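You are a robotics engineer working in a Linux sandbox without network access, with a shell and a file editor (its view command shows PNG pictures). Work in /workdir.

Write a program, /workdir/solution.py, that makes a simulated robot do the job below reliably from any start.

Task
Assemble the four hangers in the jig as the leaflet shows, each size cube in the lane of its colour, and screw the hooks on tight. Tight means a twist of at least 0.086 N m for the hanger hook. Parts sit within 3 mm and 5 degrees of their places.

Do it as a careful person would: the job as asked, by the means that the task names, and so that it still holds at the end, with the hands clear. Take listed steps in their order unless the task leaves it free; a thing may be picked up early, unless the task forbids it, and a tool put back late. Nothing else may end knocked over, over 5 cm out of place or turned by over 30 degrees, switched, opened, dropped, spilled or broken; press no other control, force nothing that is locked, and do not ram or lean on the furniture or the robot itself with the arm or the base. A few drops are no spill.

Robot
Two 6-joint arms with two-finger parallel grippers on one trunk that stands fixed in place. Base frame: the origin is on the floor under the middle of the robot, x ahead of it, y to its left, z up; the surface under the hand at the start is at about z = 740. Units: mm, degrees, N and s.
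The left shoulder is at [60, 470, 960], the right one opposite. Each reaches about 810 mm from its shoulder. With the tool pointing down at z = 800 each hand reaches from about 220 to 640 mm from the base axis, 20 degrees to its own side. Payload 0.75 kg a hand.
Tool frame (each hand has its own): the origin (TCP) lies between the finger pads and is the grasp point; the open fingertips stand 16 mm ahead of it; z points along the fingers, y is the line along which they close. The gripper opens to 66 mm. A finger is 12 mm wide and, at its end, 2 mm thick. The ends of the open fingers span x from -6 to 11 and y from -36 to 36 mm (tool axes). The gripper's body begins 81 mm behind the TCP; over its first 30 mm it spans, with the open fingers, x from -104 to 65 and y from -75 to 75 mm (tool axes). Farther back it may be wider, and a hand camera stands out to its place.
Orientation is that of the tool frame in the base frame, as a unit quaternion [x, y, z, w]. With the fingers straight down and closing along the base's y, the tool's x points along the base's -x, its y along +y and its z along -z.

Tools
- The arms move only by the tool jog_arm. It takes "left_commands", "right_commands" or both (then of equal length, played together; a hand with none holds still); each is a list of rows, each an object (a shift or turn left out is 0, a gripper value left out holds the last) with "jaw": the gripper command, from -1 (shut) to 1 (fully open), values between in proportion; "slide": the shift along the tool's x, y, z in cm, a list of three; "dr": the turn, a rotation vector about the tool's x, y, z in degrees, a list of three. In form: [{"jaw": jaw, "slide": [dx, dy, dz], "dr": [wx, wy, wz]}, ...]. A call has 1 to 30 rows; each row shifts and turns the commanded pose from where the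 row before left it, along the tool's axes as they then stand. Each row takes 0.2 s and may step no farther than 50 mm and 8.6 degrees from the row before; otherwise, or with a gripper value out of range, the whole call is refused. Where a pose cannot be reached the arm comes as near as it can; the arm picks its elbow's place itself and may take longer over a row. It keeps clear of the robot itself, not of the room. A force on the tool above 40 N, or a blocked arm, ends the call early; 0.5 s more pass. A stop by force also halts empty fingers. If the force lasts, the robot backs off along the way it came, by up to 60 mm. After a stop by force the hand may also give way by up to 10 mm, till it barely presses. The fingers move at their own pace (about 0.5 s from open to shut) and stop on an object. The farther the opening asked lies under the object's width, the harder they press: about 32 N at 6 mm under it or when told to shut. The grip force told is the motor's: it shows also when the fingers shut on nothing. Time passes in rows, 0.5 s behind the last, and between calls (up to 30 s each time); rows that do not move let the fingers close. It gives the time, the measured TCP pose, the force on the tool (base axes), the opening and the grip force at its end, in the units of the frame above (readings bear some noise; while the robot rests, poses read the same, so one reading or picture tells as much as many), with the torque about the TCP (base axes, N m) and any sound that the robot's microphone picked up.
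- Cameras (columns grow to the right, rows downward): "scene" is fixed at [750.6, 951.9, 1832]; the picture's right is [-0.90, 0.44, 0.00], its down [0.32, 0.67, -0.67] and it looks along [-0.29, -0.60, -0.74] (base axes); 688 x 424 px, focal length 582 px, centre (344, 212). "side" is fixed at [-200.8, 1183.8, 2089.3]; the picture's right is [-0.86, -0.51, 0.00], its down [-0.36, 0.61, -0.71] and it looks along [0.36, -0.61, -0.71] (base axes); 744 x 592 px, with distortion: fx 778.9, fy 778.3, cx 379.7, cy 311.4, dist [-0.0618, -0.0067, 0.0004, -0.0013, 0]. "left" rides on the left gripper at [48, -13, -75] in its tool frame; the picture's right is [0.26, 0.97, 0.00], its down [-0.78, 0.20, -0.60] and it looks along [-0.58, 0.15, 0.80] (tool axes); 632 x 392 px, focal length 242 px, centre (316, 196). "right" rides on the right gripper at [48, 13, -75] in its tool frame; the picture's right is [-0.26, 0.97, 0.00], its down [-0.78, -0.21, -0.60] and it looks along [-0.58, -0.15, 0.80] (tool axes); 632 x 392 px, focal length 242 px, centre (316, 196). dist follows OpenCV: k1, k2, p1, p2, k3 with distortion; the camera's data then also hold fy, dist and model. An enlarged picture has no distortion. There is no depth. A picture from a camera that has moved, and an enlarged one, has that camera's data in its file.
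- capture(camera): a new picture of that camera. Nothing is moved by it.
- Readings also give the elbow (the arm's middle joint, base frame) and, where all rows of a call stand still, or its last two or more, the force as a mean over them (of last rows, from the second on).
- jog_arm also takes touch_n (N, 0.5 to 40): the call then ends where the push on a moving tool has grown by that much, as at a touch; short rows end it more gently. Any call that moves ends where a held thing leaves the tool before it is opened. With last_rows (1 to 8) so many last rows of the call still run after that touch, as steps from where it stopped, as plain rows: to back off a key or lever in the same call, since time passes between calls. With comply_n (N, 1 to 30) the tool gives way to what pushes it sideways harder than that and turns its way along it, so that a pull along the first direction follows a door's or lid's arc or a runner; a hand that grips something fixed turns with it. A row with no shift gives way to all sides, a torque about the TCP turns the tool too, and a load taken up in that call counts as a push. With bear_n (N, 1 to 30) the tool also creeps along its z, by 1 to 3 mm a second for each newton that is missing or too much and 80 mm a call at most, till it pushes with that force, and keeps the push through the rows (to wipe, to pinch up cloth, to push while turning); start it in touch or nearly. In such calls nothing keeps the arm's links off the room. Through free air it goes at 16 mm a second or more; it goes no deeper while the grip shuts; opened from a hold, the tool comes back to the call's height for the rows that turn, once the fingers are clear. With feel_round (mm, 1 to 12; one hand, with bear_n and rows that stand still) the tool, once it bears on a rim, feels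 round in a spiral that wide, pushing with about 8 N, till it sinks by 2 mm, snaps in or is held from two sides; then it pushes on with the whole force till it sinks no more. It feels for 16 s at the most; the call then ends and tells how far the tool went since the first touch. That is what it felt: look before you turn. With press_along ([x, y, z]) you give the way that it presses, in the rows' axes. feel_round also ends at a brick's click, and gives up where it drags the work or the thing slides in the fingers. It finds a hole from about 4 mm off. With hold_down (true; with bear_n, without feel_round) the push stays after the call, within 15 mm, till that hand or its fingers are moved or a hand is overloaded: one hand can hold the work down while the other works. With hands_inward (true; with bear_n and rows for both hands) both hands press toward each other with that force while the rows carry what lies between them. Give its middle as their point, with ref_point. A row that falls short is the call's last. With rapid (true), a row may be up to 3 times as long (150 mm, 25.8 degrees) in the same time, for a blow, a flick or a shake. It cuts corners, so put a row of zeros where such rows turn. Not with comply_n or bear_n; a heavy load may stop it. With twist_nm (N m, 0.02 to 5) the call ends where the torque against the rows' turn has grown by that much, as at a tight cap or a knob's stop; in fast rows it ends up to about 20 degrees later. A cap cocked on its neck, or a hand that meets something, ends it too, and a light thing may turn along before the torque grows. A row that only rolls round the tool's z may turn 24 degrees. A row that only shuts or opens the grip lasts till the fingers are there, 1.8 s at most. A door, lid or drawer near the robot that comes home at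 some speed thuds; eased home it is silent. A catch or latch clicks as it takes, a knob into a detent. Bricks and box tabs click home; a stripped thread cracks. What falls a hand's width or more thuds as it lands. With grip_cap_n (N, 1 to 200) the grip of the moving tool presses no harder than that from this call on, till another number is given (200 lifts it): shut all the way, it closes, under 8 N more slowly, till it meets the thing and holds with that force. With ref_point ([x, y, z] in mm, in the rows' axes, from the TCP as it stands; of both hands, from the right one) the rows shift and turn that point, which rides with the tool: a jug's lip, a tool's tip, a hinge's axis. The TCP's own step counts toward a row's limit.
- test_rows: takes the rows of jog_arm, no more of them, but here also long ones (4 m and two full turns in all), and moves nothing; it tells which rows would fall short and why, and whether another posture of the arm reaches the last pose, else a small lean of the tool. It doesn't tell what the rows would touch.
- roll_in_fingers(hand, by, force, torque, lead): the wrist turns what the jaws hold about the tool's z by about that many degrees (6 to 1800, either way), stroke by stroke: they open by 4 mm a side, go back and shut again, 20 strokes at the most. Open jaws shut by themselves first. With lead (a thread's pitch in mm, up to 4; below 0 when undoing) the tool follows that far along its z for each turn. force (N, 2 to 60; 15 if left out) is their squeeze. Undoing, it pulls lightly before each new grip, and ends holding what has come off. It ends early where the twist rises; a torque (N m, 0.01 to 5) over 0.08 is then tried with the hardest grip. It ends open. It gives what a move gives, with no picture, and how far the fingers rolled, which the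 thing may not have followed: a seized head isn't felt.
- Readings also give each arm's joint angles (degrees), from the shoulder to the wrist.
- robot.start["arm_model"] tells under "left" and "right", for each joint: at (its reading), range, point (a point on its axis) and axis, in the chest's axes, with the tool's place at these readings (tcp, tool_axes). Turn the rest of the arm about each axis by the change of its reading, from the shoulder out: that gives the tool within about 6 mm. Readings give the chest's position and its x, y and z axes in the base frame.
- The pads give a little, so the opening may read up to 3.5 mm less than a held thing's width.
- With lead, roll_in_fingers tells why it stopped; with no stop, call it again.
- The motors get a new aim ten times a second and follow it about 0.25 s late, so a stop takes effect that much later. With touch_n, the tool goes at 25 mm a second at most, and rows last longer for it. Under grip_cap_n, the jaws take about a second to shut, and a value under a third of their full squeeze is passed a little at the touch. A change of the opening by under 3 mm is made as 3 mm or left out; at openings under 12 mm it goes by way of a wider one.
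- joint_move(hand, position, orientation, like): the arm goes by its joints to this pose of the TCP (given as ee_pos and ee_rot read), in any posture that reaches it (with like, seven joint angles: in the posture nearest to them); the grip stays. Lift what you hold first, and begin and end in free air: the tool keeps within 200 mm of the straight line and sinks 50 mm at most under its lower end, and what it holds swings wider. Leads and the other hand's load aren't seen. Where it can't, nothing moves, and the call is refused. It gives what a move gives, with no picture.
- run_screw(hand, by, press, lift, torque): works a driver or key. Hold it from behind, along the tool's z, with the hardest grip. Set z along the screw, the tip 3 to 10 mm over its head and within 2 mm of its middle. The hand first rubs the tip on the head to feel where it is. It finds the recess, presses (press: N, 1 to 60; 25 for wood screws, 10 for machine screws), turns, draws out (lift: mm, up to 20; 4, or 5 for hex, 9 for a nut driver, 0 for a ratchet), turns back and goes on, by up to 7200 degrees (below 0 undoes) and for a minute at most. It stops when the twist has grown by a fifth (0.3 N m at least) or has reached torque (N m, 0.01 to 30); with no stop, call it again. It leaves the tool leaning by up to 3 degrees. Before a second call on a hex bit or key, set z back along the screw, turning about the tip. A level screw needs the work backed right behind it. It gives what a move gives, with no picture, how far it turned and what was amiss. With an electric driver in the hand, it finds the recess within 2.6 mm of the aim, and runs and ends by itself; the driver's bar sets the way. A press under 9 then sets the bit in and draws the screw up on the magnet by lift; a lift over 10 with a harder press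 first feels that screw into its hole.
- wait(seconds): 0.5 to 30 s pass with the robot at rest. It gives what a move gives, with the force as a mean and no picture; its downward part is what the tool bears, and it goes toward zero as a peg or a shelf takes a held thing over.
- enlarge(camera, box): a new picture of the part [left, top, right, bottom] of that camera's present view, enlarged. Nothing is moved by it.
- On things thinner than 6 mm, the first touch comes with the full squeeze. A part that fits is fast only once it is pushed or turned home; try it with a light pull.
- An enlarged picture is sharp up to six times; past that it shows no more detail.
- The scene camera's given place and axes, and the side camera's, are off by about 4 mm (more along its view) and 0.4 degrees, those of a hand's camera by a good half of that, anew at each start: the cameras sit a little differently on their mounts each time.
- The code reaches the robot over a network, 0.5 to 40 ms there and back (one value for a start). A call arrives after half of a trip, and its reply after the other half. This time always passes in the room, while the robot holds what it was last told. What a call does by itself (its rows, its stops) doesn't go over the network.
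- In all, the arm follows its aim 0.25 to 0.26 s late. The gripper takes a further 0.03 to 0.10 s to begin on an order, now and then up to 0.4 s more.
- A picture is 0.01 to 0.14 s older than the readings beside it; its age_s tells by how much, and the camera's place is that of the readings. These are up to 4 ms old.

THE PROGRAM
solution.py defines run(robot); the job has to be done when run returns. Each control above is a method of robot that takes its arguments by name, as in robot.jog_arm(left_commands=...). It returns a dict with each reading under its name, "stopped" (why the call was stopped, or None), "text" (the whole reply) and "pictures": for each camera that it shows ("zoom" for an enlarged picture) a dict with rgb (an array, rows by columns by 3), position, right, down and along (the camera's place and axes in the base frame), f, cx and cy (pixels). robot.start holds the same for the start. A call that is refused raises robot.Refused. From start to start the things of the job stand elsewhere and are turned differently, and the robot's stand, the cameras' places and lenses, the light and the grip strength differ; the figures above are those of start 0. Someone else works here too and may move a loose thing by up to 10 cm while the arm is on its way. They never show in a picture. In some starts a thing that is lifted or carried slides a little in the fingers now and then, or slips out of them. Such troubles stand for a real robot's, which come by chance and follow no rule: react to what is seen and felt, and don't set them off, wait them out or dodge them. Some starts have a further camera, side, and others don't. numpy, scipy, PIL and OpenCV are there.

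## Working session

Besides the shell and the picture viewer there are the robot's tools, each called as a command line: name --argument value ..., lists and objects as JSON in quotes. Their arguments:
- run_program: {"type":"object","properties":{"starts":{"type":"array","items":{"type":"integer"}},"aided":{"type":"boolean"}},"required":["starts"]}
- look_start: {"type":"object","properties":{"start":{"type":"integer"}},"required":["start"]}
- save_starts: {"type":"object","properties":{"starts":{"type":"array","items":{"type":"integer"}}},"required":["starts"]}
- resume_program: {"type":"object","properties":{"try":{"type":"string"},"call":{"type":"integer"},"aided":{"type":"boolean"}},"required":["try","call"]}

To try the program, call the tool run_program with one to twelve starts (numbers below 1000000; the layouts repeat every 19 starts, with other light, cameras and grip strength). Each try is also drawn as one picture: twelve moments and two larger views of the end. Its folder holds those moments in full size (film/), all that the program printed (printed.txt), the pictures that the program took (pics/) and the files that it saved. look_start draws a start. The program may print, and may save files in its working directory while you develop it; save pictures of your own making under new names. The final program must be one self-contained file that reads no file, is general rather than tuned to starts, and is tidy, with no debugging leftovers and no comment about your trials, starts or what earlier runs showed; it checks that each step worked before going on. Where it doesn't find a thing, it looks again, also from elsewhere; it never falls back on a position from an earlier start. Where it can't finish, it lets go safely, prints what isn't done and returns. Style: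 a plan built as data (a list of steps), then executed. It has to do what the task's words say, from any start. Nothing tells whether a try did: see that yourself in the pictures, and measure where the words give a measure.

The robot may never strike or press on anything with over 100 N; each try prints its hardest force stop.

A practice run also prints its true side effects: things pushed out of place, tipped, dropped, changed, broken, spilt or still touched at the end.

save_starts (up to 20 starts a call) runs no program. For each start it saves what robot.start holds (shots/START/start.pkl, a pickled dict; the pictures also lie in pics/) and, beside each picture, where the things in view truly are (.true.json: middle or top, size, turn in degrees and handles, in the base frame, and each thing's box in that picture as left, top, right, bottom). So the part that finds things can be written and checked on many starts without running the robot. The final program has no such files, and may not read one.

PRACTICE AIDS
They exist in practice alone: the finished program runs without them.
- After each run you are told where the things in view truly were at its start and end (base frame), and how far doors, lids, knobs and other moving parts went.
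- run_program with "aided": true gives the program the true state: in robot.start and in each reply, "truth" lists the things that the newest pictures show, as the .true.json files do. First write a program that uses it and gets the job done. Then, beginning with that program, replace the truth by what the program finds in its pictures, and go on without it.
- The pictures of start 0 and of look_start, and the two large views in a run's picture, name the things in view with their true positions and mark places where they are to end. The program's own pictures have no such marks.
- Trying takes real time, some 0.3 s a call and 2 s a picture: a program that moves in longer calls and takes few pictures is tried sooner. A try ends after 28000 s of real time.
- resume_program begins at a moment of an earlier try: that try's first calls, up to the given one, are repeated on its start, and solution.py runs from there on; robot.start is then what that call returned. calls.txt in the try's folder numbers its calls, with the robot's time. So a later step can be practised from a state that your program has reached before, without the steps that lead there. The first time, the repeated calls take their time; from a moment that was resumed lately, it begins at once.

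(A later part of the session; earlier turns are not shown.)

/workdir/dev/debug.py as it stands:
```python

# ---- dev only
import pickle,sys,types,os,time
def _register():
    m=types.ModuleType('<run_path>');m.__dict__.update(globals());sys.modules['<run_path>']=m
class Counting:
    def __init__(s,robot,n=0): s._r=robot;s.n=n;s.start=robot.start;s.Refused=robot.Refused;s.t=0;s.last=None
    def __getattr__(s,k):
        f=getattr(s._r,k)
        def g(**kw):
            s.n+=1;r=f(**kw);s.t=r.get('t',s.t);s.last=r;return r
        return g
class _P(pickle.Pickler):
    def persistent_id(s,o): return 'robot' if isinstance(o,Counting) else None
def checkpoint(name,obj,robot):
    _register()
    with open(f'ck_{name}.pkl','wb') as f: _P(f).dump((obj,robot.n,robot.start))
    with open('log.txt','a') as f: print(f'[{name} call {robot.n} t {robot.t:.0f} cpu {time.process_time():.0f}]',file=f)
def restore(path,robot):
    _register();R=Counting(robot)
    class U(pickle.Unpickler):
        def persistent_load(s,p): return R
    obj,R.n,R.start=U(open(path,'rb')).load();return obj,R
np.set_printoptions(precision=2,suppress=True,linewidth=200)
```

```bash
cd /workdir && cp -r src old/v3_src && wc src/*.py dev/*.py && cat mk.sh && cat dev/full.py && cat src/80_job.py
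```

```text
   141    490   3449 src/10_geom.py
   180   1134   8049 src/15_shapes.py
   214   1252  10641 src/20_arm.py
   233   1523  11836 src/30_sight.py
   161   1218   9156 src/35_find.py
    54    281   2321 src/40_calib.py
   144    833   6932 src/50_cell.py
   151   1068   7366 src/60_plan.py
   302   2063  17172 src/65_eyes.py
   321   1906  15941 src/70_hands.py
   108    605   5315 src/80_job.py
    38    109   2206 dev/aid.py
    83    272   5188 dev/aided.py
    71    375   3676 dev/arm1.py
    41    127   2268 dev/base0.py
    19     61    980 dev/cam0.py
    24     64   1051 dev/debug.py
    30     82   1376 dev/full.py
    28     73   1233 dev/kin0.py
   117    361   7318 dev/lib.py
    66    220   4330 dev/model.py
    33    120   2208 dev/obs.py
    19     72   1315 dev/plot.py
    79    187   4150 dev/pnp0.py
     5     11    224 dev/probe1.py
    11     29    852 dev/probe10.py
    74    222   5327 dev/probe2.py
    39     96   3000 dev/probe3.py
    22     59   1356 dev/probe4.py
    17     53   1123 dev/probe5.py
    31     50   1709 dev/probe6.py
     9     19    768 dev/probe7.py
     4      8    163 dev/probe8.py
    15     32    689 dev/probe9.py
    17     88    857 dev/stats.py
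  2901  15163 151545 total
#!/bin/bash
# mk.sh probe [checkpoint-file] [last step]
cd /workdir; (cat src/*.py dev/debug.py dev/aid.py; echo "RESUME='${2:+/workdir/runs/$2}';STOP='$3'"; cat dev/$1.py) > solution.py; python3 -m py_compile solution.py
def steps(job):
    C=job.cell
    yield 'calibrate',C.calibrate
    yield 'survey',job.eyes.survey
    yield 'jig',job.bring_jig_in_reach
    for kind,arm in(('bar',C.left),('yoke',C.right),('cube',C.left),('hook',C.right)):
        for colour in job.far_first(arm):
            yield f'{kind}_{colour}',lambda:job.fit(kind,colour)
            if kind=='hook': yield f'screw_{colour}',lambda:job.tighten(colour)
    yield 'park',job.park
def run(robot):
    if RESUME:
        (job,done),robot=restore(RESUME,robot);ROBOT[0]=robot
    else: robot=ROBOT[0]=Counting(robot);job=Job(robot);done=[]
    failed=set()
    for name,act in steps(job):
        if name in done or name.split('_')[-1] in failed: continue
        if STOP and name.startswith(STOP): return
        for attempt in range(4):
            try: job.free_hands();act();break
            except Trouble as e:
                log('TROUBLE',name,e);scene(robot,min(job.cell.arms,key=lambda A:A.tcp[2,3]).tcp[:3,3]-30*UP,3)
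                checkpoint(f'{name}_t{attempt}',(job,done),robot)
        else:
            print('FAILED',name);failed.add(name.split('_')[-1])
            if '_' not in name or any(A.load for A in job.cell.arms): return
            continue
        done.append(name);checkpoint(name,(job,done),robot)
    scene(robot,job.cell.jig.place+60*UP,4)
    print('END t',robot.t,'failed',failed)


# ---------------------------------------------------------------- the job

class Job:
    """The steps that the plan is made of."""

    HEIGHTS = {'bar': 0, 'yoke': BAR_TOP, 'cube': YOKE_TOP + 8, 'hook': CUBE_TOP}

    def __init__(self, robot):
        self.cell = Cell(robot)
        self.eyes = Eyes(self.cell)
        self.hands = Hands(self.cell, self.eyes)

    def lane(self, colour):
        return self.cell.jig.pose @ pose(p=(LANES[colour], 0, 0))

    def far_first(self, arm):
        return sorted(COLOURS, key=lambda colour: -np.linalg.norm(self.lane(colour)[:3, 3] - arm.shoulder))

    def loose(self, kind, colour):
        return [thing for thing in self.cell.things
                if thing.kind == kind and thing not in self.cell.mounted() and (kind != 'cube' or thing.colour == colour)]

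    def bring_jig_in_reach(self):
        arm, jig = self.cell.right, self.cell.jig
        pivot = apply(jig.pose, (0, -77 * np.sign(apply(inv(jig.pose), arm.shoulder)[1]), 0))
        costs = {angle: far_lane_cost(arm, turned_about(jig.pose, pivot, angle)) + abs(angle) / (12 * RAD) + 0.8 * (angle != 0)
                 for angle in np.array([0, -8, 8, -12, 12, -16, 16, -19, 19]) * RAD}
        angle = min(costs, key=costs.get)
        log('jig costs', np.array(list(costs.values())))
        if angle:
            self.hands.swing_jig(arm, pivot, angle)
            self.eyes.measure_jig(arm)

    def stops(self, part, colour):
        """Places where the part can be set down on its way, to be taken anew."""
        cell = self.cell
        if part.kind == 'bar':
            return [self.lane(other) for other in COLOURS if other != colour and not self.cell.hangers[other]]
        if part.kind != 'cube':
            return []
        room = cell.scenery(part)
        spots = [apply(cell.bench.pose, (x, y, (TRAY_Z if x > -212 else TABLE_Z) + 8))
                 for x in (-238, -185, -145, -50, 30) for y in range(-420, 100, 40)]
        spots = [p for p in spots if room.clearance(p + np.r_[ring(8, -3), ring(17, -3)]) > 4.5]
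        shared = sorted(spots, key=lambda p: max(np.linalg.norm(p - arm.shoulder) for arm in cell.arms) + 0.5 * abs(p[0] - 380))
        handy = sorted(spots, key=lambda p: np.linalg.norm(p[:2] - cell.left.shoulder[:2] - (380, -230)))
        turns = [rot_z(a) for a in degrees(0, 75, 15)]
        if part.pose[2, 2] < 0.5:
            turns += [rot_z(a) @ rot_x(90 * RAD) for a in degrees(0, 330, 30)]
        return [pose(R, p) for p in shared[:5:2] + handy[:1] for R in turns]

    def choose(self, kind, colour, goals):
        """The part that is easiest to bring to a goal, and its first leg, if there is one."""
        cell = self.cell
        if not self.loose(kind, colour):
            self.eyes.seek(kind, colour, apply(cell.bench.pose, (-160, 0 if kind in ('bar', 'cube') else -606, TRAY_Z)))
        parts = self.loose(kind, colour)
        for part in parts:
            part.pose = cell.rested(part)
        options = [(part, first_leg(cell, part, goals)) for part in parts]
        if not any(leg and leg.cost < 4 for _, leg in options):
            options = [(part, first_leg(cell, part, goals, self.stops(part, colour))) for part in parts]
        return min(options, key=lambda option: option[1].cost if option[1] else math.inf)

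    def fit(self, kind, colour):
        """Brings a part of that kind to its place on the hanger in the lane of that colour."""
        hanger = self.cell.hangers[colour]
        place = pose(p=(LANES[colour], 0, self.HEIGHTS[kind]))
        for _ in range(4):
            goals = [self.cell.jig.pose @ place @ A for A in (spins(24) if kind == 'hook' else HANDLING[kind].alike)]
            part, leg = self.choose(kind, colour, goals)
            if not leg and kind == 'cube':
                log('   DRAW IN', part.place)
                self.hands.draw_in(part)
                continue
            if not leg:
                break
            log(f'{kind} {colour}: {leg.arm.side} from {leg.start[:3, 3]} to {leg.goal[:3, 3]} tilt',
                round(math.acos(-(leg.start @ leg.grip)[2, 2]) / RAD), round(math.acos(-(leg.goal @ leg.grip)[2, 2]) / RAD), 'cost', round(leg.cost, 2))
            self.hands.take(leg, part)
            if leg.last or kind == 'bar':
                self.hands.mount(leg.arm, leg.goal, hanger)
            else:
                self.hands.set_down(leg.arm, leg.goal)
            if not self.eyes.measure(leg.arm, part, (1.5, 1.5, 1.5, 1.5, 1.5, 2)):
                log('   NOT THERE')
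            if leg.last:
                turn = yaw_of(inv(self.cell.jig.pose) @ part.pose)
                part.pose = self.cell.jig.pose @ raised(place, THREAD * (kind == 'hook')) @ pose(
                    rot_z(turn if kind == 'hook' else turn - wrap(turn, math.pi / 2)))
                hanger[kind] = part
                return
        raise Trouble(f'no grip takes the {kind} to its place')

    def tighten(self, colour):
        self.hands.screw(self.cell.right, self.cell.hangers[colour]['hook'])

    def free_hands(self):
        """After trouble, sets back what is still held."""
        for arm in self.cell.arms:
            if arm.load:
                self.hands.put_back(arm)

    def park(self):
        for arm in self.cell.arms:
            self.cell.park(arm)
```

```bash
cd /workdir && cat src/70_hands.py
```

```text
# ---------------------------------------------------------------- handling

FORK, TIGHT = 5.0, 0.27         # the jaws' opening on a hook's wire; the twist to which hooks are done up


class Hands:
    """Takes, sets down and screws on parts."""

    def __init__(self, cell, eyes):
        self.cell, self.eyes = cell, eyes

    def come_to(self, arm, T, opening, hover):
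        self.cell.make_room(arm)
        arm.jaws(opening)
        self.cell.travel(arm, arm.posture(backed(T, hover)))

    def close_in(self, arm, T):
        arm.glide(backed(T, 12), learn=0.5)
        arm.settle(T, 0.7, TIP)

    def withdraw(self, arm, distance):
        arm.glide(backed(arm.tcp, distance), rest=1)

    def let_go(self, arm, opening, hover):
        arm.glide(arm.tcp)
        arm.jaws(opening)
        arm.load = None
        self.withdraw(arm, hover)

    def take(self, leg, part):
        """Takes the part and lifts it, if it still is where and how the leg expects it."""
        arm, how = leg.arm, HANDLING[part.kind]
        part.pose = leg.start
        self.come_to(arm, part.pose @ leg.grip, how.opening, how.hover)
        for doubt in (3, 1.2):
            turn = doubt * (0.5 if part.kind in ('bar', 'yoke') else 1.5)
            if not self.eyes.measure(arm, part, (doubt, doubt, 0.7, 0.2, 0.2, turn)):
                self.withdraw(arm, 30)
                self.eyes.lose(part)
                raise Trouble(f'the {part.kind} was not where it had been')
            if gap(part.pose, leg.start)[1] > 45 * RAD:
                raise Trouble(f'the {part.kind} lies another way up')
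            T = part.pose @ leg.grip
            if doubt > 2:
                arm.glide(backed(T, 14), learn=0.5, rest=1)
        arm.settle(T, 1.0, TIP)
        arm.jaws(0)
        if abs(arm.opening - how.width + 1) > 2.2:
            found = arm.opening
            self.let_go(arm, how.opening, how.hover)
            raise Trouble(f'the jaws shut to {found:.0f} mm, not on the {part.kind}')
        arm.load, arm.slipped = part, False
        arm.grasp = arm.hold = shifted(inv(leg.grip), arm.tcp[:3, :3].T @ (T[:3, 3] - arm.tcp[:3, 3]) * (1, 0, 1))
        arm.glide(raised(arm.tcp, LIFT), rest=1)
        if self.check(arm) > how.slide or arm.opening < how.width - 3.2:
            raise Trouble(f'the {part.kind} has slid in the fingers')

    def check(self, arm):
        """Makes sure of the held part. Tells how far it has slid in the fingers."""
        part = arm.load
        if arm.opening < 1.2 or arm.slipped:
            part.pose = arm.tcp @ arm.hold
            self.let_go(arm, HANDLING[part.kind].opening, 50)
            self.eyes.lose(part)
            raise Trouble(f'the {part.kind} slipped out of the fingers')
        self.eyes.check_hold(arm)
        return math.dist(apply(inv(arm.grasp), PADS), apply(inv(arm.hold), PADS))

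    def miss(self, arm, goal):
        """Where the held part's leading point is, from where it is at the goal."""
        lead = HANDLING[arm.load.kind].lead
        return apply(arm.tcp @ arm.hold, lead) - apply(goal, lead)

    def lower(self, arm, goal, height):
        """Aims the held part that far above the goal; tells how far above it the part has got."""
        arm.glide(raised(goal, height) @ inv(arm.hold), step=6)
        return self.miss(arm, goal)[2]

    def touch(self, arm, goal, spot, depth):
        """Brings the held part down at a spot, to that depth below its entry at most. Tells where it has got to."""
        how, trial = HANDLING[arm.load.kind], shifted(goal, spot)
        arm.settle(raised(trial, how.entry + 3.5) @ inv(arm.hold), how.play, apply(arm.hold, how.lead))
        self.lower(arm, trial, how.entry - depth)
        reached = self.miss(arm, goal) - how.entry * UP
        log('   peck', spot[:2], reached, arm.force)
        return reached

    def thread(self, arm, goal):
        """Feels the held part onto a stud, by light touches at the likeliest spots. Gives the goal as felt, or None.

        A hook drops by little, so the height of the stud's tip is felt first, with a touch on either side of its middle."""
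        how, hook = HANDLING[arm.load.kind], arm.load.kind == 'hook'
        ahead = unit((goal[:3, 3] - (arm.tcp @ arm.lens)[:3, 3]) * (1, 1, 0))
        spots = area((-4, -4), (4.1, 4.1), 0.25)
        prior = (1 + (spots @ ahead / 1.5) ** 2 + (spots @ np.cross(UP, ahead) / 1.1) ** 2) ** -1.5

        def fitting(offsets):
            return np.exp(-(np.linalg.norm(offsets[..., :2], axis=-1) / (1.3 * how.play)) ** 4)

        def touch(spot, depth):
            if touches:
                arm.glide(raised(arm.tcp, max(rim, touches[-1][2]) + 4.5 - touches[-1][2]))
            touches.append(self.touch(arm, goal, spot, depth))
            return max(rim, touches[-1][2])

        touches, rim, chances = [], -2.5 if hook else -1.2, fitting(spots[:, None] - spots)
        for side in (-1, 1) if hook else ():
            rim = touch(4 * side * self.cell.jig.pose[:3, 1], 3)
        for _ in range(6):
            odds = prior * np.prod([0.1 + fitting(spots - old) if old[2] < rim - 1.9 else 1 - 0.9 * fitting(spots - old)
                                    for old in touches], axis=0)
            rim = touch(spots[np.argmax(chances @ odds)], 4.7 - rim)
            if touches[-1][2] < rim - 1.9:
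                return shifted(goal, touches[-1] * (1, 1, 0) + hook * (rim + THREAD) * UP)
        return None

    def sink(self, arm, goal):
        """Lowers the held part step by step, till it rests on something. Tells how far above the goal that is."""
        height, stalls = self.miss(arm, goal)[2], 0
        while stalls < 2 and height > -7:
            before, target = height, max(height - 12, min(height - 4, -3))
            height = self.lower(arm, goal, target)
            if height < 12 or height > target + 3:
                log('   down', round(target, 1), self.miss(arm, goal), arm.force)
            if target + 1.8 < height < 1.5:
                break
            stalls += before - height < 2
        return height

    def seated(self, arm, goal):
        """Lowers the held part, and tells whether it comes to rest at the goal."""
        height = self.sink(arm, goal)
        if height > 2.6:
            self.check(arm)
            height = self.miss(arm, goal)[2]
            log('   SHORT', self.miss(arm, goal))
        return -(2.5 if arm.load.kind == 'hook' else 7) < height < 2.6

    def slot_in(self, arm, goal):
        """Lowers a bar or a yoke into the jig's slots, while the other hand watches. Tells whether it got to the goal."""
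        jig, kind = self.cell.jig, arm.load.kind
        place, rim = inv(jig.pose) @ goal, BLOCK_TOP - BAR_TOP * (kind == 'yoke')

        def watched():
            self.eyes.watch(arm)
            target = jig.pose @ place
            return shifted(target, self.miss(arm, target) * (1, 1, 0) * (kind == 'yoke'))

        for _ in range(3):
            self.check(arm)
            ends = apply(inv(goal) @ arm.tcp @ arm.hold, [(0, -125, 0), (0, 125, 0)])
            arm.glide(raised(arm.tcp, rim + 12 - ends[:, 2].min()), rest=2)
            goal = watched()
            arm.settle(raised(goal, rim + 7) @ inv(arm.hold), 0.8, apply(arm.hold, HANDLING[kind].lead))
            self.lower(arm, goal, rim - 7)
            goal = watched()
            ends = apply(inv(goal) @ arm.tcp @ arm.hold, [(0, -125, 0), (0, 125, 0)])
            log('   half', ends[0], ends[1])
            if ends[:, 2].max() > rim - 2.5:
                log('   STUCK')
                place = place @ pose(p=(0, 1.2 * np.sign(ends[0, 2] - ends[1, 2]), 0))
            elif self.seated(arm, goal):
                return True
        return False

    def mount(self, arm, goal, hanger):
        """Sets the held part down at the goal: a bar in its slots, anything else on the stud of the hanger."""
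        part, how = arm.load, HANDLING[arm.load.kind]
        self.cell.travel(arm, arm.posture(raised(goal, how.entry + HEADROOM) @ inv(arm.hold)))
        for _ in range(3 if hanger else 1):
            if self.stud_on(arm, goal, hanger) if hanger else self.slot_in(arm, goal):
                part.pose = arm.tcp @ arm.hold
                self.let_go(arm, how.opening, how.hover)
                return
            self.lift_clear(arm, goal)
        raise Trouble(f'the {part.kind} does not go into its place')

    def stud_on(self, arm, goal, hanger):
        """Lowers the held part over the hanger's stud. Tells whether it got to the goal."""
        kind = arm.load.kind
        self.check(arm)
        goal = shifted(goal, self.eyes.measure_stud(arm, hanger))
        arm.glide(raised(goal, HANDLING[kind].entry + 8) @ inv(arm.hold), learn=0.5, rest=1)
        self.check(arm)
        goal = self.thread(arm, goal)
        return goal is not None and (self.seated(arm, goal) or kind == 'yoke' and self.slot_in(arm, goal))

    def lift_clear(self, arm, goal):
        """Lifts the held part straight up, off the stud or out of the slots."""
        rise = HANDLING[arm.load.kind].entry + HEADROOM - self.miss(arm, goal)[2]
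        arm.glide(raised(arm.tcp, max(rise, 0)), rest=1)

    def set_down(self, arm, goal):
        """Sets the held part down at the goal, or on whatever stops it above there."""
        part, how = arm.load, HANDLING[arm.load.kind]
        if np.linalg.norm(self.miss(arm, goal)[:2]) > 20:
            self.cell.travel(arm, arm.posture(raised(goal, LIFT) @ inv(arm.hold)))
            self.check(arm)
        arm.settle(raised(goal, np.clip(self.miss(arm, goal)[2], 5, 18)) @ inv(arm.hold))
        if self.sink(arm, goal) > 2.6:
            self.check(arm)
            goal = arm.tcp @ arm.hold
        part.pose = goal
        self.let_go(arm, how.opening, how.hover)

    def put_back(self, arm):
        """Sets the held part down where it was taken from; a hook beside its peg."""
        part = arm.load
        self.check(arm)
        if np.linalg.norm(self.miss(arm, part.pose)[:2]) > 20:
            clear = FLOOR_Z + HEADROOM + (BLOCK_TOP if part.kind == 'bar' else STUD_TOP)
            arm.glide(raised(arm.tcp, max(clear - apply(arm.tcp @ arm.hold, HANDLING[part.kind].lead)[2], 0)))
        goal = part.pose
        if part.kind == 'hook':
            room = self.cell.scenery(part)
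            arm.glide(raised(arm.tcp, max(LIFT - self.miss(arm, goal)[2], 0)))
            goal = max((shifted(goal, step) for step in ring(17, 0, 12)),
                       key=lambda T: room.clearance(arm.points(raised(T, 20) @ inv(arm.hold), 28)))
        self.set_down(arm, goal)

    def draw_in(self, cube):
        """Pinches a cube that no square grip reaches, and sets it down in a handier spot nearby."""
        room = self.cell.scenery(cube)

        def cost(arm, T):
            reach = reach_cost(arm, T, backed(T, 50), raised(T, LIFT))
            return reach + (reach < math.inf and squeeze_cost(room, T, 32, 50))

        arm, T = min(product(self.cell.arms, [grip(cube.place, hand_axes(heading, tilt), 3) for heading in degrees(0, 350, 10)
                                              for tilt in degrees(0, 60, 7.5)]), key=lambda way: cost(*way))
        spots = self.cell.ground(cube.place + np.r_[ring(45, 0, 12), ring(75, 0, 16)]) + 8 * UP
        ways = [spot - cube.place for spot in spots if room.clearance(spot + ring(24, -3)) > 4.5]
        way = min(ways, key=lambda way: cost(arm, shifted(T, way)), default=None)
        if way is None or cost(arm, T) + cost(arm, shifted(T, way)) == math.inf:
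            raise Trouble('the cube is out of reach')
        self.come_to(arm, T, 32, 50)
        before = cube.place.copy()
        if self.eyes.measure(arm, cube, (3, 3, 0.7, 0.2, 0.2, 5)):
            T = shifted(T, cube.place - before)
            self.close_in(arm, T)
            arm.jaws(0)
            for step in (LIFT * UP, way + LIFT * UP, way + 5 * UP, way):
                arm.glide(shifted(T, step))
            self.let_go(arm, 32, 50)
            cube.pose = shifted(cube.pose, way)
        self.eyes.lose(cube)

    def swing_jig(self, arm, pivot, angle):
        """Slides the jig round a pivot, holding it by the end that is nearer to the arm."""
        jig = self.cell.jig
        end = np.sign(apply(inv(jig.pose), arm.shoulder)[1])
        goal = turned_about(jig.pose, pivot, angle)
        grips = [grip((x, 119 * end, 16), hand_axes(h, t), 4) for x in (-70, 0, 70) for h in (0, math.pi) for t in degrees(0, 40, 10)]
        room = self.cell.scenery(jig)
        G = min(grips, key=lambda G: abs(G[0, 3]) / 100 + sum(reach_cost(arm, T @ G, backed(T @ G, 50))
                                                              + squeeze_cost(room, T @ G, 46, 50) for T in (jig.pose, goal)))
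        self.come_to(arm, jig.pose @ G, 46, 50)
        self.close_in(arm, jig.pose @ G)
        arm.jaws(0)
        log('   jig grip', arm.opening)
        start = arm.tcp
        arm.follow([arm.posture(turned_about(start, pivot, share * angle)) for share in eased(12)], rest=2)
        log('   jig drag', arm.force, arm.moment, gap(arm.tcp, turned_about(start, pivot, angle)))
        moved = arm.tcp @ inv(start) @ jig.pose
        jig.pose = flat_pose((*moved[:2, 3], FLOOR_Z), yaw_of(moved))
        self.let_go(arm, 46, 50)

    def roll(self, arm, angle, **options):
        """Rolls the last joint alone. Tells whether it got there unhindered."""
        count = math.ceil(abs(angle) / (20 * RAD))
        return arm.spin([angle / count] * count, **options)

    def screw(self, arm, hook):
        """Spins the hook down, half a turn at a stroke, with the fingers as a fork on its loop, and pulls it tight."""
        top = apply(hook.pose, (0, 0, LOOP_TOP - 1))
        cost, heading, tilt = fork_stance(arm, top, self.cell.scenery(hook))
        if cost == math.inf:
            raise Trouble('there is no room to turn the hook')
        wire = hand_axes(heading, tilt).T @ hook.pose[:3, 0]
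        roll = wrap(math.atan2(wire[1], wire[0]), math.pi)
        log('   fork', round(cost, 2), round(heading / RAD), round(tilt / RAD), round(roll / RAD))
        self.come_to(arm, fork_pose(top, heading, tilt, roll), 40, 35)
        log('   hook there', self.eyes.measure(arm, hook, (1, 1, 0.7, 1.5, 1.5, 4)))
        turned, twist = 0.0, 0.0
        for stroke in range(26):
            if stroke % 4 == 0:
                sunk = min(turned / (2 * math.pi) * PITCH + 0.6, THREAD)
                arm.settle(fork_pose(apply(hook.pose, (0, 0, LOOP_TOP - sunk)), heading, tilt, roll), 1.0, TIP)
            arm.jaws(FORK)
            start = arm.q[5]
            free = self.roll(arm, math.pi / 2 - roll, twist_nm=0.12)
            twist = arm.twist
            if not free or stroke > 12:
                log('   stroke', stroke, free, round(arm.q[5] / RAD), round(twist, 2), arm.opening, arm.force)
            if not free or twist > 0.12:
                twist = self.tighten(arm)
            roll += (arm.q[5] - start) * arm.sense
            turned += (arm.q[5] - start) * arm.sense
            arm.jaws(66)
            if twist > TIGHT:
                break
            if roll > math.pi / 2 - 0.1:
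                self.roll(arm, -math.pi)
                roll -= math.pi
        across = arm.tcp[:3, 1]
        hook.pose = flat_pose(hook.place - THREAD * UP, math.atan2(-across[0], across[1]))
        self.withdraw(arm, 35)
        log('   turns', turned / 2 / math.pi, 'twist', twist)
        if twist <= TIGHT:
            raise Trouble('the hook does not get tight')

    def tighten(self, arm):
        """Turns on in small steps for as long as the twist keeps rising. Gives the twist that was reached."""
        for step in range(7):
            arm.spin([7 * RAD, 0, 0])
            log('     tighten', round(arm.q[5] / RAD), round(arm.twist, 2), arm.opening)
            if arm.twist > TIGHT or step > 2 and arm.twist < 0.1:
                break
        return arm.twist
```

```bash
cd /workdir && ./mk.sh full && cat src/65_eyes.py
```

```text
# ---------------------------------------------------------------- looking

PADS = TIP - 5 * UP         # where a part lies between the fingers, in the tool frame
ROUND = ('bar', 'hook')     # are held by a round stem
CLOSE_UPS = {'bar': ((0, 0, 70), 70), 'yoke': ((0, 0, 52), 55), 'cube': ((0, 0, 0), 40), 'hook': ((0, 0, 14), 48)}


def area(low, high, spacing):
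    return np.stack(np.meshgrid(*[np.arange(a, b, spacing) for a, b in zip(low, high)], [0]), -1).reshape(-1, 3)


def among(point, places):
    return np.linalg.norm(places - point, axis=1).min() < 15


def neighbours(part):
    """The poses of the parts that would stand next to this one in its rack."""
    step = np.array([0, 68, 0] if part.kind == 'hook' else [55, 0, 0])
    return [part.pose @ pose(p=side * step) for side in (-1, 1)]


def squared(kind, hold, up):
    """A frame between the pads, with its z against the way that the part would slide; and the hold, set square to the pads."""
    axes = hold[:3, :3]
    if kind in ROUND:
        up = unit(axes[:, 2] * (1, 0, 1))
        turn = swing(axes[:, 2], up)
    else:
        face = axes[:, np.argmax(abs(axes[1]))]
        turn = swing(face, face * (0, 1, 0))
    return pose(rot_y(math.atan2(up[0], up[2])), PADS), pose(turn, PADS - turn @ PADS) @ hold


class Eyes:
    """Finds and measures things with the cameras on the hands."""

    def __init__(self, cell):
        self.cell = cell

    def screens(self, arm, *but):
        """What may hide a thing from the arm's camera."""
        return self.cell.around(arm, self.cell.unknown, *but) + ([] if arm.load in but else arm.carried())

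    def pictures(self, arm, kind, T):
        point, span = CLOSE_UPS[kind]
        return [look(arm, apply(T, point), span)] + ([] if kind == 'cube' else [look(arm)])

    def tour(self, arm, options, marks, count, but=None, axis=np.zeros(3)):
        """Visits some of the postures: each time the one that shows the most marks, or shows them from a new side.

        With an axis, only the sides round that axis count."""
        frame, fingers = View(arm.whole_view, arm.lens), Obstacles([arm.fingers(np.eye(4))])
        room, shown, rays = Obstacles(self.screens(arm, *[but] * bool(but))), [], []
        for T in map(arm.tool, options):
            local, eye = apply(inv(T), marks), apply(T, frame.eye)
            shown.append((frame.shows(frame.project(local), 15) & ~fingers.hide(frame.eye, local) & ~room.hide(eye, marks))
                         * ramp(np.linalg.norm(marks - eye, axis=1), 520, 300))
            rays.append(unit((marks - eye) @ (np.eye(3) - np.outer(axis, axis))))
        worth = np.array(shown)
        while count and worth.sum() > 0:
            best = int(np.argmax(worth.sum(1) / (5 + np.linalg.norm(options - arm.q, axis=1))))
            worth[best] = 0
            try:
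                path = self.cell.route(arm, options[best])
            except Trouble:
                continue
            log('   tour', len(options), round(shown[best].mean(), 2), apply(arm.tool(options[best]), frame.eye))
            worth *= 1 - shown[best] * (1 - 0.55 * ramp(np.linalg.norm(rays - rays[best], axis=2), 0.2, 0.9))
            count -= 1
            arm.travel(path)
            yield

    def scout(self, arm, low, high, count):
        """Pictures of a patch of the table."""
        cell = self.cell
        cell.make_room(arm)
        arm.jaws(66)
        options = cell.free_views(arm, [q for target in cell.ground(area(low + 40, high, 90)) for q in viewpoints(
            arm, target, (0,), (0, 18, 36), (-40, 0, 40), (290,))])
        for _ in self.tour(arm, options, cell.ground(area(low, high, 30)) + 12 * UP, count):
            yield look(arm)

    def vacant(self, points):
        """Which of the points are clear of all that is known."""
        return self.cell.scenery(self.cell.unknown).distances(points) > 3

    def spot(self, arm, views, kind, colour, places):
        """The parts of that kind that the views show and that are not known yet."""
        if kind == 'cube':
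            yield from self.spot_cubes(arm, views[-1], colour, places)
            return
        (line, _), _, _, height = SKELETONS[kind]
        guesses = [T for thing in self.cell.things if thing.kind == kind for T in neighbours(thing)]
        guesses += islice(scan(views, kind, places[self.vacant(places + height * UP)]), 8)
        while guesses:
            T = guesses.pop(0)
            if among(T[:3, 3], places) and self.vacant(apply(T, line[abs(line[:, 1]) < 85])).all():
                fit = track([Sight(view, T, self.screens(arm)) for view in views], SHAPES[kind],
                            (3, 4, 1, 0.3, 0.3, 8 if kind == 'hook' else 2.5))
                if fit.share > 0.5:
                    log('   spot', kind, T[:3, 3], round(fit.share, 2), fit.sought)
                if fit.share > 0.57 and fit.agreeing > 30:
                    part = Thing(kind, nudged(T, fit.nudge))
                    guesses[:0] = neighbours(part)
                    yield part

    def spot_cubes(self, arm, view, colour, places):
        tried = []
        for middle, size in blobs(view, colour, TRAY_Z + 8):
            for _ in range(2):
                middle = view.hit(view.project(middle), self.cell.ground(middle[None])[0, 2] + 8)
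            if (150 < size < 900 and all(np.linalg.norm(middle - other) > 10 for other in tried) and len(tried) < 4
                    and among(middle, places) and self.vacant(middle[None] + 9 * UP)[0]):
                tried.append(middle)
                T = measure_cube(look(arm, middle, 45), colour, middle, self.screens(arm))
                log('   spot cube', colour, middle, size, T is not None and T[:3, 2])
                if T is not None:
                    yield Thing('cube', T, colour)

    def search(self, arm, wanted, low, high, count):
        """Looks over a patch of the table for parts, given by kind and colour. Those found leave the list and are given."""
        low, high = np.array(low, float), np.array(high, float)
        places, views, found = self.cell.ground(area(low, high, 3)), [], []
        for view in self.scout(arm, low, high, count) if wanted else ():
            views.append(view)
            for kind, colour in dict.fromkeys(wanted):
                for part in islice(self.spot(arm, views[-4:], kind, colour, places), wanted.count((kind, colour))):
                    wanted.remove((kind, colour))
                    found.append(part)
                    self.cell.things.append(part)
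            if not wanted:
                break
        return found

    def survey(self):
        """Finds the parts: the bars and cubes with the left arm, the yokes and hooks with the right one."""
        cell, side = self.cell, self.cell.jig.place[1]
        cell.things = [thing for thing in cell.things if thing.kind in ('fixture', 'jig')]
        bars = self.search(cell.left, [('bar', '')] * 4, (300, side + 130), (690, side + 470), 6)
        if len(bars) < 4:
            raise Trouble('not all bars are to be seen')
        middle = np.mean([bar.place for bar in bars], axis=0) * (1, 1, 0)
        cell.bench = Thing('bench', flat_pose(middle, np.median([wrap(yaw_of(bar.pose), math.pi) for bar in bars])))
        cell.things.append(cell.bench)
        wanted = [('cube', colour) for colour in COLOURS]
        self.search(cell.left, wanted, (210, side + 130), (740, 560), 8)
        others = [('yoke', '')] * 4
        yokes = self.search(cell.right, others, *apply(cell.bench.pose, [(-110, -735, 0), (110, -480, 0)])[:, :2], 8)
        if len(yokes) == 4:
            way = middle - np.mean([yoke.place for yoke in yokes], axis=0)
            cell.bench.pose = flat_pose(middle, math.atan2(-way[0], way[1]))
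        others += [('hook', '')] * 4
        self.search(cell.right, others, *apply(cell.bench.pose, [(-210, -745, 0), (-110, -470, 0)])[:, :2], 8)
        if cell.unknown in cell.things:
            cell.things.remove(cell.unknown)
        log('bench', middle, yaw_of(cell.bench.pose) / RAD, 'missing', wanted + others)

    def seek(self, kind, colour, near):
        """Looks for a part round the place where it was last, then all over the table."""
        cell = self.cell
        arms = sorted(cell.arms, key=lambda arm: np.linalg.norm(arm.shoulder - near))
        patches = [(arms[0], near[:2] - 135, near[:2] + 135, 5)]
        for arm in arms:
            side = np.sign(arm.shoulder[1])
            patches += [(arm, (215, min(a * side, b * side)), (740, max(a * side, b * side)), 6)
                        for a, b in ((-60, 260), (240, 590 if side > 0 else 600))]
        if not any(self.search(arm, [(kind, colour)], *patch) for arm, *patch in patches):
            raise Trouble(f'the {kind} is not to be seen')

    def lose(self, part):
        """Forgets a part that is not where it was, and looks for it."""
        self.cell.things.remove(part)
        self.seek(part.kind, part.colour, part.place)

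    def measure(self, arm, part, spread, views=None):
        """Corrects the pose of a part that lies still, from new pictures and those given. Tells whether it is there."""
        level, screens, views = flat_pose(part.place, 0), self.screens(arm, part), [] if views is None else views
        views[:0] = self.pictures(arm, part.kind, part.pose)
        pieces = part.pieces[:1] if part.kind == 'cube' else part.pieces
        fit = track([Sight(view, level, screens) for view in views], [piece.moved(inv(level) @ part.pose) for piece in pieces], spread)
        log('   measure', part.kind, fit.nudge[:3], fit.nudge[3:] / RAD, round(fit.share, 2), fit.sought)
        if fit.share < (0.36 if part.kind == 'cube' else 0.5) or fit.agreeing < 15:
            return False
        part.pose = nudged(level, fit.nudge) @ inv(level) @ part.pose
        if part.kind == 'cube':
            part.pose = way_up(views[0], part.pose, part.colour)
        return True

    def check_hold(self, arm):
        """Measures how the part lies in the fingers: as it was taken, or slid down by more or less."""
        part = arm.load
        views, screens = self.pictures(arm, part.kind, arm.tcp @ arm.hold), self.screens(arm, part)

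        def trial(hold, drop, across, down, turn):
            frame, hold = squared(part.kind, hold, arm.tcp[2, :3])
            local = raised(inv(frame) @ hold, -drop)
            fit = track([Sight(view, arm.tcp @ frame, screens) for view in views], [piece.moved(local) for piece in part.pieces],
                        (across, 0.7, down, 0.5, turn, 4 if part.kind in ROUND else 0.5))
            return fit, nudged(frame, fit.nudge) @ local

        still = trial(arm.grasp, 0, 0.7, 0.7, 0.7)
        slides = [trial(arm.grasp, *guess) for guess in ((4, 1, 3, 3), (11, 1.5, 3.5, 5), (19, 2, 3.5, 7))]
        if gap(arm.grasp, arm.hold)[0] > 3:
            slides.append(trial(arm.hold, 0, 1.5, 2, 3))
        slid = max(slides, key=lambda pair: pair[0].score)
        fit, hold = slid if slid[0].score > still[0].score + 0.08 else still
        log('   hold', part.kind, (inv(arm.grasp) @ hold)[:3, 3], rotvec((inv(arm.grasp) @ hold)[:3, :3]) / RAD, round(still[0].share, 2), round(slid[0].share, 2), fit.sought, arm.opening, 'SLID' * (fit is slid[0]))
        if fit.share > 0.42:
            arm.hold = hold

    def sight_jig(self, arm, view):
        """Where the view shows the jig, if that is near its known place; else None."""
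        jig = self.cell.jig
        T = jig.pose
        for kinds, spread in (((Sight,), (5, 5, 3, 0.2, 0.2, 1.5)), ((Sight, LabelSight), (1.5, 1.5, 1.5, 0.2, 0.2, 0.5))):
            screens = self.screens(arm, jig) + [fixture(T, *jig.pieces[1:])]
            fit = track([kind(view, T, screens) for kind in kinds], PATCHES, spread)
            T = nudged(T, fit.nudge)
        log('   jig seen', (inv(jig.pose) @ T)[:3, 3], rotvec((inv(jig.pose) @ T)[:3, :3]) / RAD, round(fit.share, 2), fit.sought)
        return T if fit.share > 0.6 and fit.agreeing > 40 else None

    def watch(self, arm):
        """Has the idle hand's camera tell how the held bar or yoke stands to the jig, and corrects the hold by that."""
        cell, jig, part = self.cell, self.cell.jig, arm.load
        idle, T = cell.other(arm), arm.tcp @ arm.hold
        ends = apply(T, [(0, y, 8) for y in (-122, 122)])
        marks = np.r_[np.tile(ends, (4, 1)), apply(T, [(0, 0, 20), (0, 0, 40)]),
                      apply(jig.pose, [(x + 15, y, 2) for x in LANES.values() for y in (-60, 35, 85)])]
        idle.jaws(66)
        options = cell.free_views(idle, viewpoints(idle, (T[:3, 3] + jig.place) / 2, range(-60, 76, 15), (30, 42, 54),
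                                                   (-50, -20, 20, 50), (230, 280, 330)), 45)
        stands = []
        for _ in self.tour(idle, options, marks, 4, part, T[:3, 1]):
            whole = look(idle)
            seen = self.sight_jig(idle, whole)
            if seen is not None:
                screens = self.screens(idle, part)
                middle = fixture(T, box((-15, 15), (-100, 100), (-8, 20)))
                stands.append((seen, [(whole, screens)] + [(look(idle, end, 80), screens + [middle])
                                                           for end in ends if whole.shows(whole.project(end), 10)]))
            if len(stands) == 2:
                break
        else:
            raise Trouble('the jig is not to be seen')
        cell.move_jig(between(stands[0][0], stands[1][0], 0.5))
        fit = track([Sight(view, seen @ inv(jig.pose) @ T, screens) for seen, views in stands for view, screens in views],
                    part.pieces, (3, 3, 3, 1.5, 1.5, 1.5), 96)
        log('   watch', fit.nudge[:3], fit.nudge[3:] / RAD, round(fit.share, 2), fit.sought)
        if fit.share < 0.45:
            raise Trouble(f'the {part.kind} is not to be seen over the jig')
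        arm.hold = nudged(arm.hold, fit.nudge)

    def measure_stud(self, arm, hanger):
        """How the stud's tip is displaced from where it is thought to be, seen past the held part from two sides."""
        bar, cube = hanger['bar'], hanger.get('cube')
        tip, above, frame = raised(bar.pose, STUD_TOP), arm.tcp, View(arm.whole_view, arm.lens)
        carried, room = Obstacles([arm.fingers(np.eye(4)), Thing(arm.load.kind, arm.hold)]), self.cell.obstacles(arm)
        marks = apply(tip, np.r_[ring(5, 1, 8), ring(5, -8, 8)])
        stands = [T for step in product(range(-48, 49, 8), range(-48, 49, 8), (2, 18)) for T in [shifted(above, step)]
                  if frame.shows(frame.project(local := apply(inv(T), marks)), 20).all() and not carried.hide(frame.eye, local).any()
                  and arm.joints(T) is not None and room.clearance(arm.points(T), 6) >= 6]
        if not stands:
            raise Trouble('the stud is hidden')
        rays = unit(tip[:3, 3] - np.array([apply(T, frame.eye) for T in stands]))
        ways = np.array([gap(T, above)[0] for T in stands])
        merits = np.minimum(abs(np.cross(rays[:, None], rays)[..., 2]), 0.24) - 0.002 * (ways[:, None] + ways)
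        views = []
        for index in divmod(int(merits.argmax()), len(stands)):
            arm.glide(stands[index], step=14, rest=2)
            views.append((look(arm, tip[:3, 3] - 9 * UP, 36), self.screens(arm, bar, cube)))
        log('   pair', len(stands), round(merits.max(), 2), ways[list(divmod(int(merits.argmax()), len(stands)))])
        start, doubts = tip, (2, 5)
        if cube:
            fit = track([Sight(view, cube.pose, screens) for view, screens in views], cube.pieces[:1], (3, 3, 1.5, 0.3, 0.3, 4))
            log('   cube under', fit.nudge[:3], fit.nudge[3:] / RAD, round(fit.share, 2), fit.sought)
            if fit.share > 0.4:
                start, doubts = shifted(tip, cube.pose[:3, :3] @ fit.nudge[:3]), (0.6, 2)
        stud = [rod((0, 0, -24), (0, 0, -10), 2.5), bar.pieces[-1].moved(pose(p=-STUD_TOP * UP))]
        sights = [Sight(view, start, screens + [cube] * bool(cube)) for view, screens in views]
        for doubt in doubts:
            fit = track(sights, stud, (doubt, doubt, 0.8, 1, 1, 0.01))
            log('   stud', fit.nudge[:3], fit.nudge[3:] / RAD, round(fit.share, 2), fit.sought, len(sights))
            if fit.share > 0.4:
                return nudged(start, fit.nudge)[:3, 3] - tip[:3, 3]
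        raise Trouble('the stud is not to be seen')

    def measure_jig(self, arm):
        """Finds the jig anew, after it has moved."""
        cell, jig = self.cell, self.cell.jig
        sights = []
        for view in self.scout(arm, jig.place[:2] - 130, jig.place[:2] + 130, 4):
            found = measure_empty_jig(view)
            if found:
                T = flat_pose((*found[0][:2, 3], FLOOR_Z), yaw_of(found[0]))
                sights += [kind(view, T, [Thing('jig', T, pieces=jig.pieces[1:])]) for kind in (Sight, LabelSight)]
                fit = track(sights, PATCHES, (4, 4, 0.1, 0.01, 0.01, 1.5))
                cell.move_jig(nudged(T, fit.nudge))
                log('   jig', jig.place, yaw_of(jig.pose) / RAD, round(fit.share, 2))
                return
        raise Trouble('the jig is not to be seen')
```

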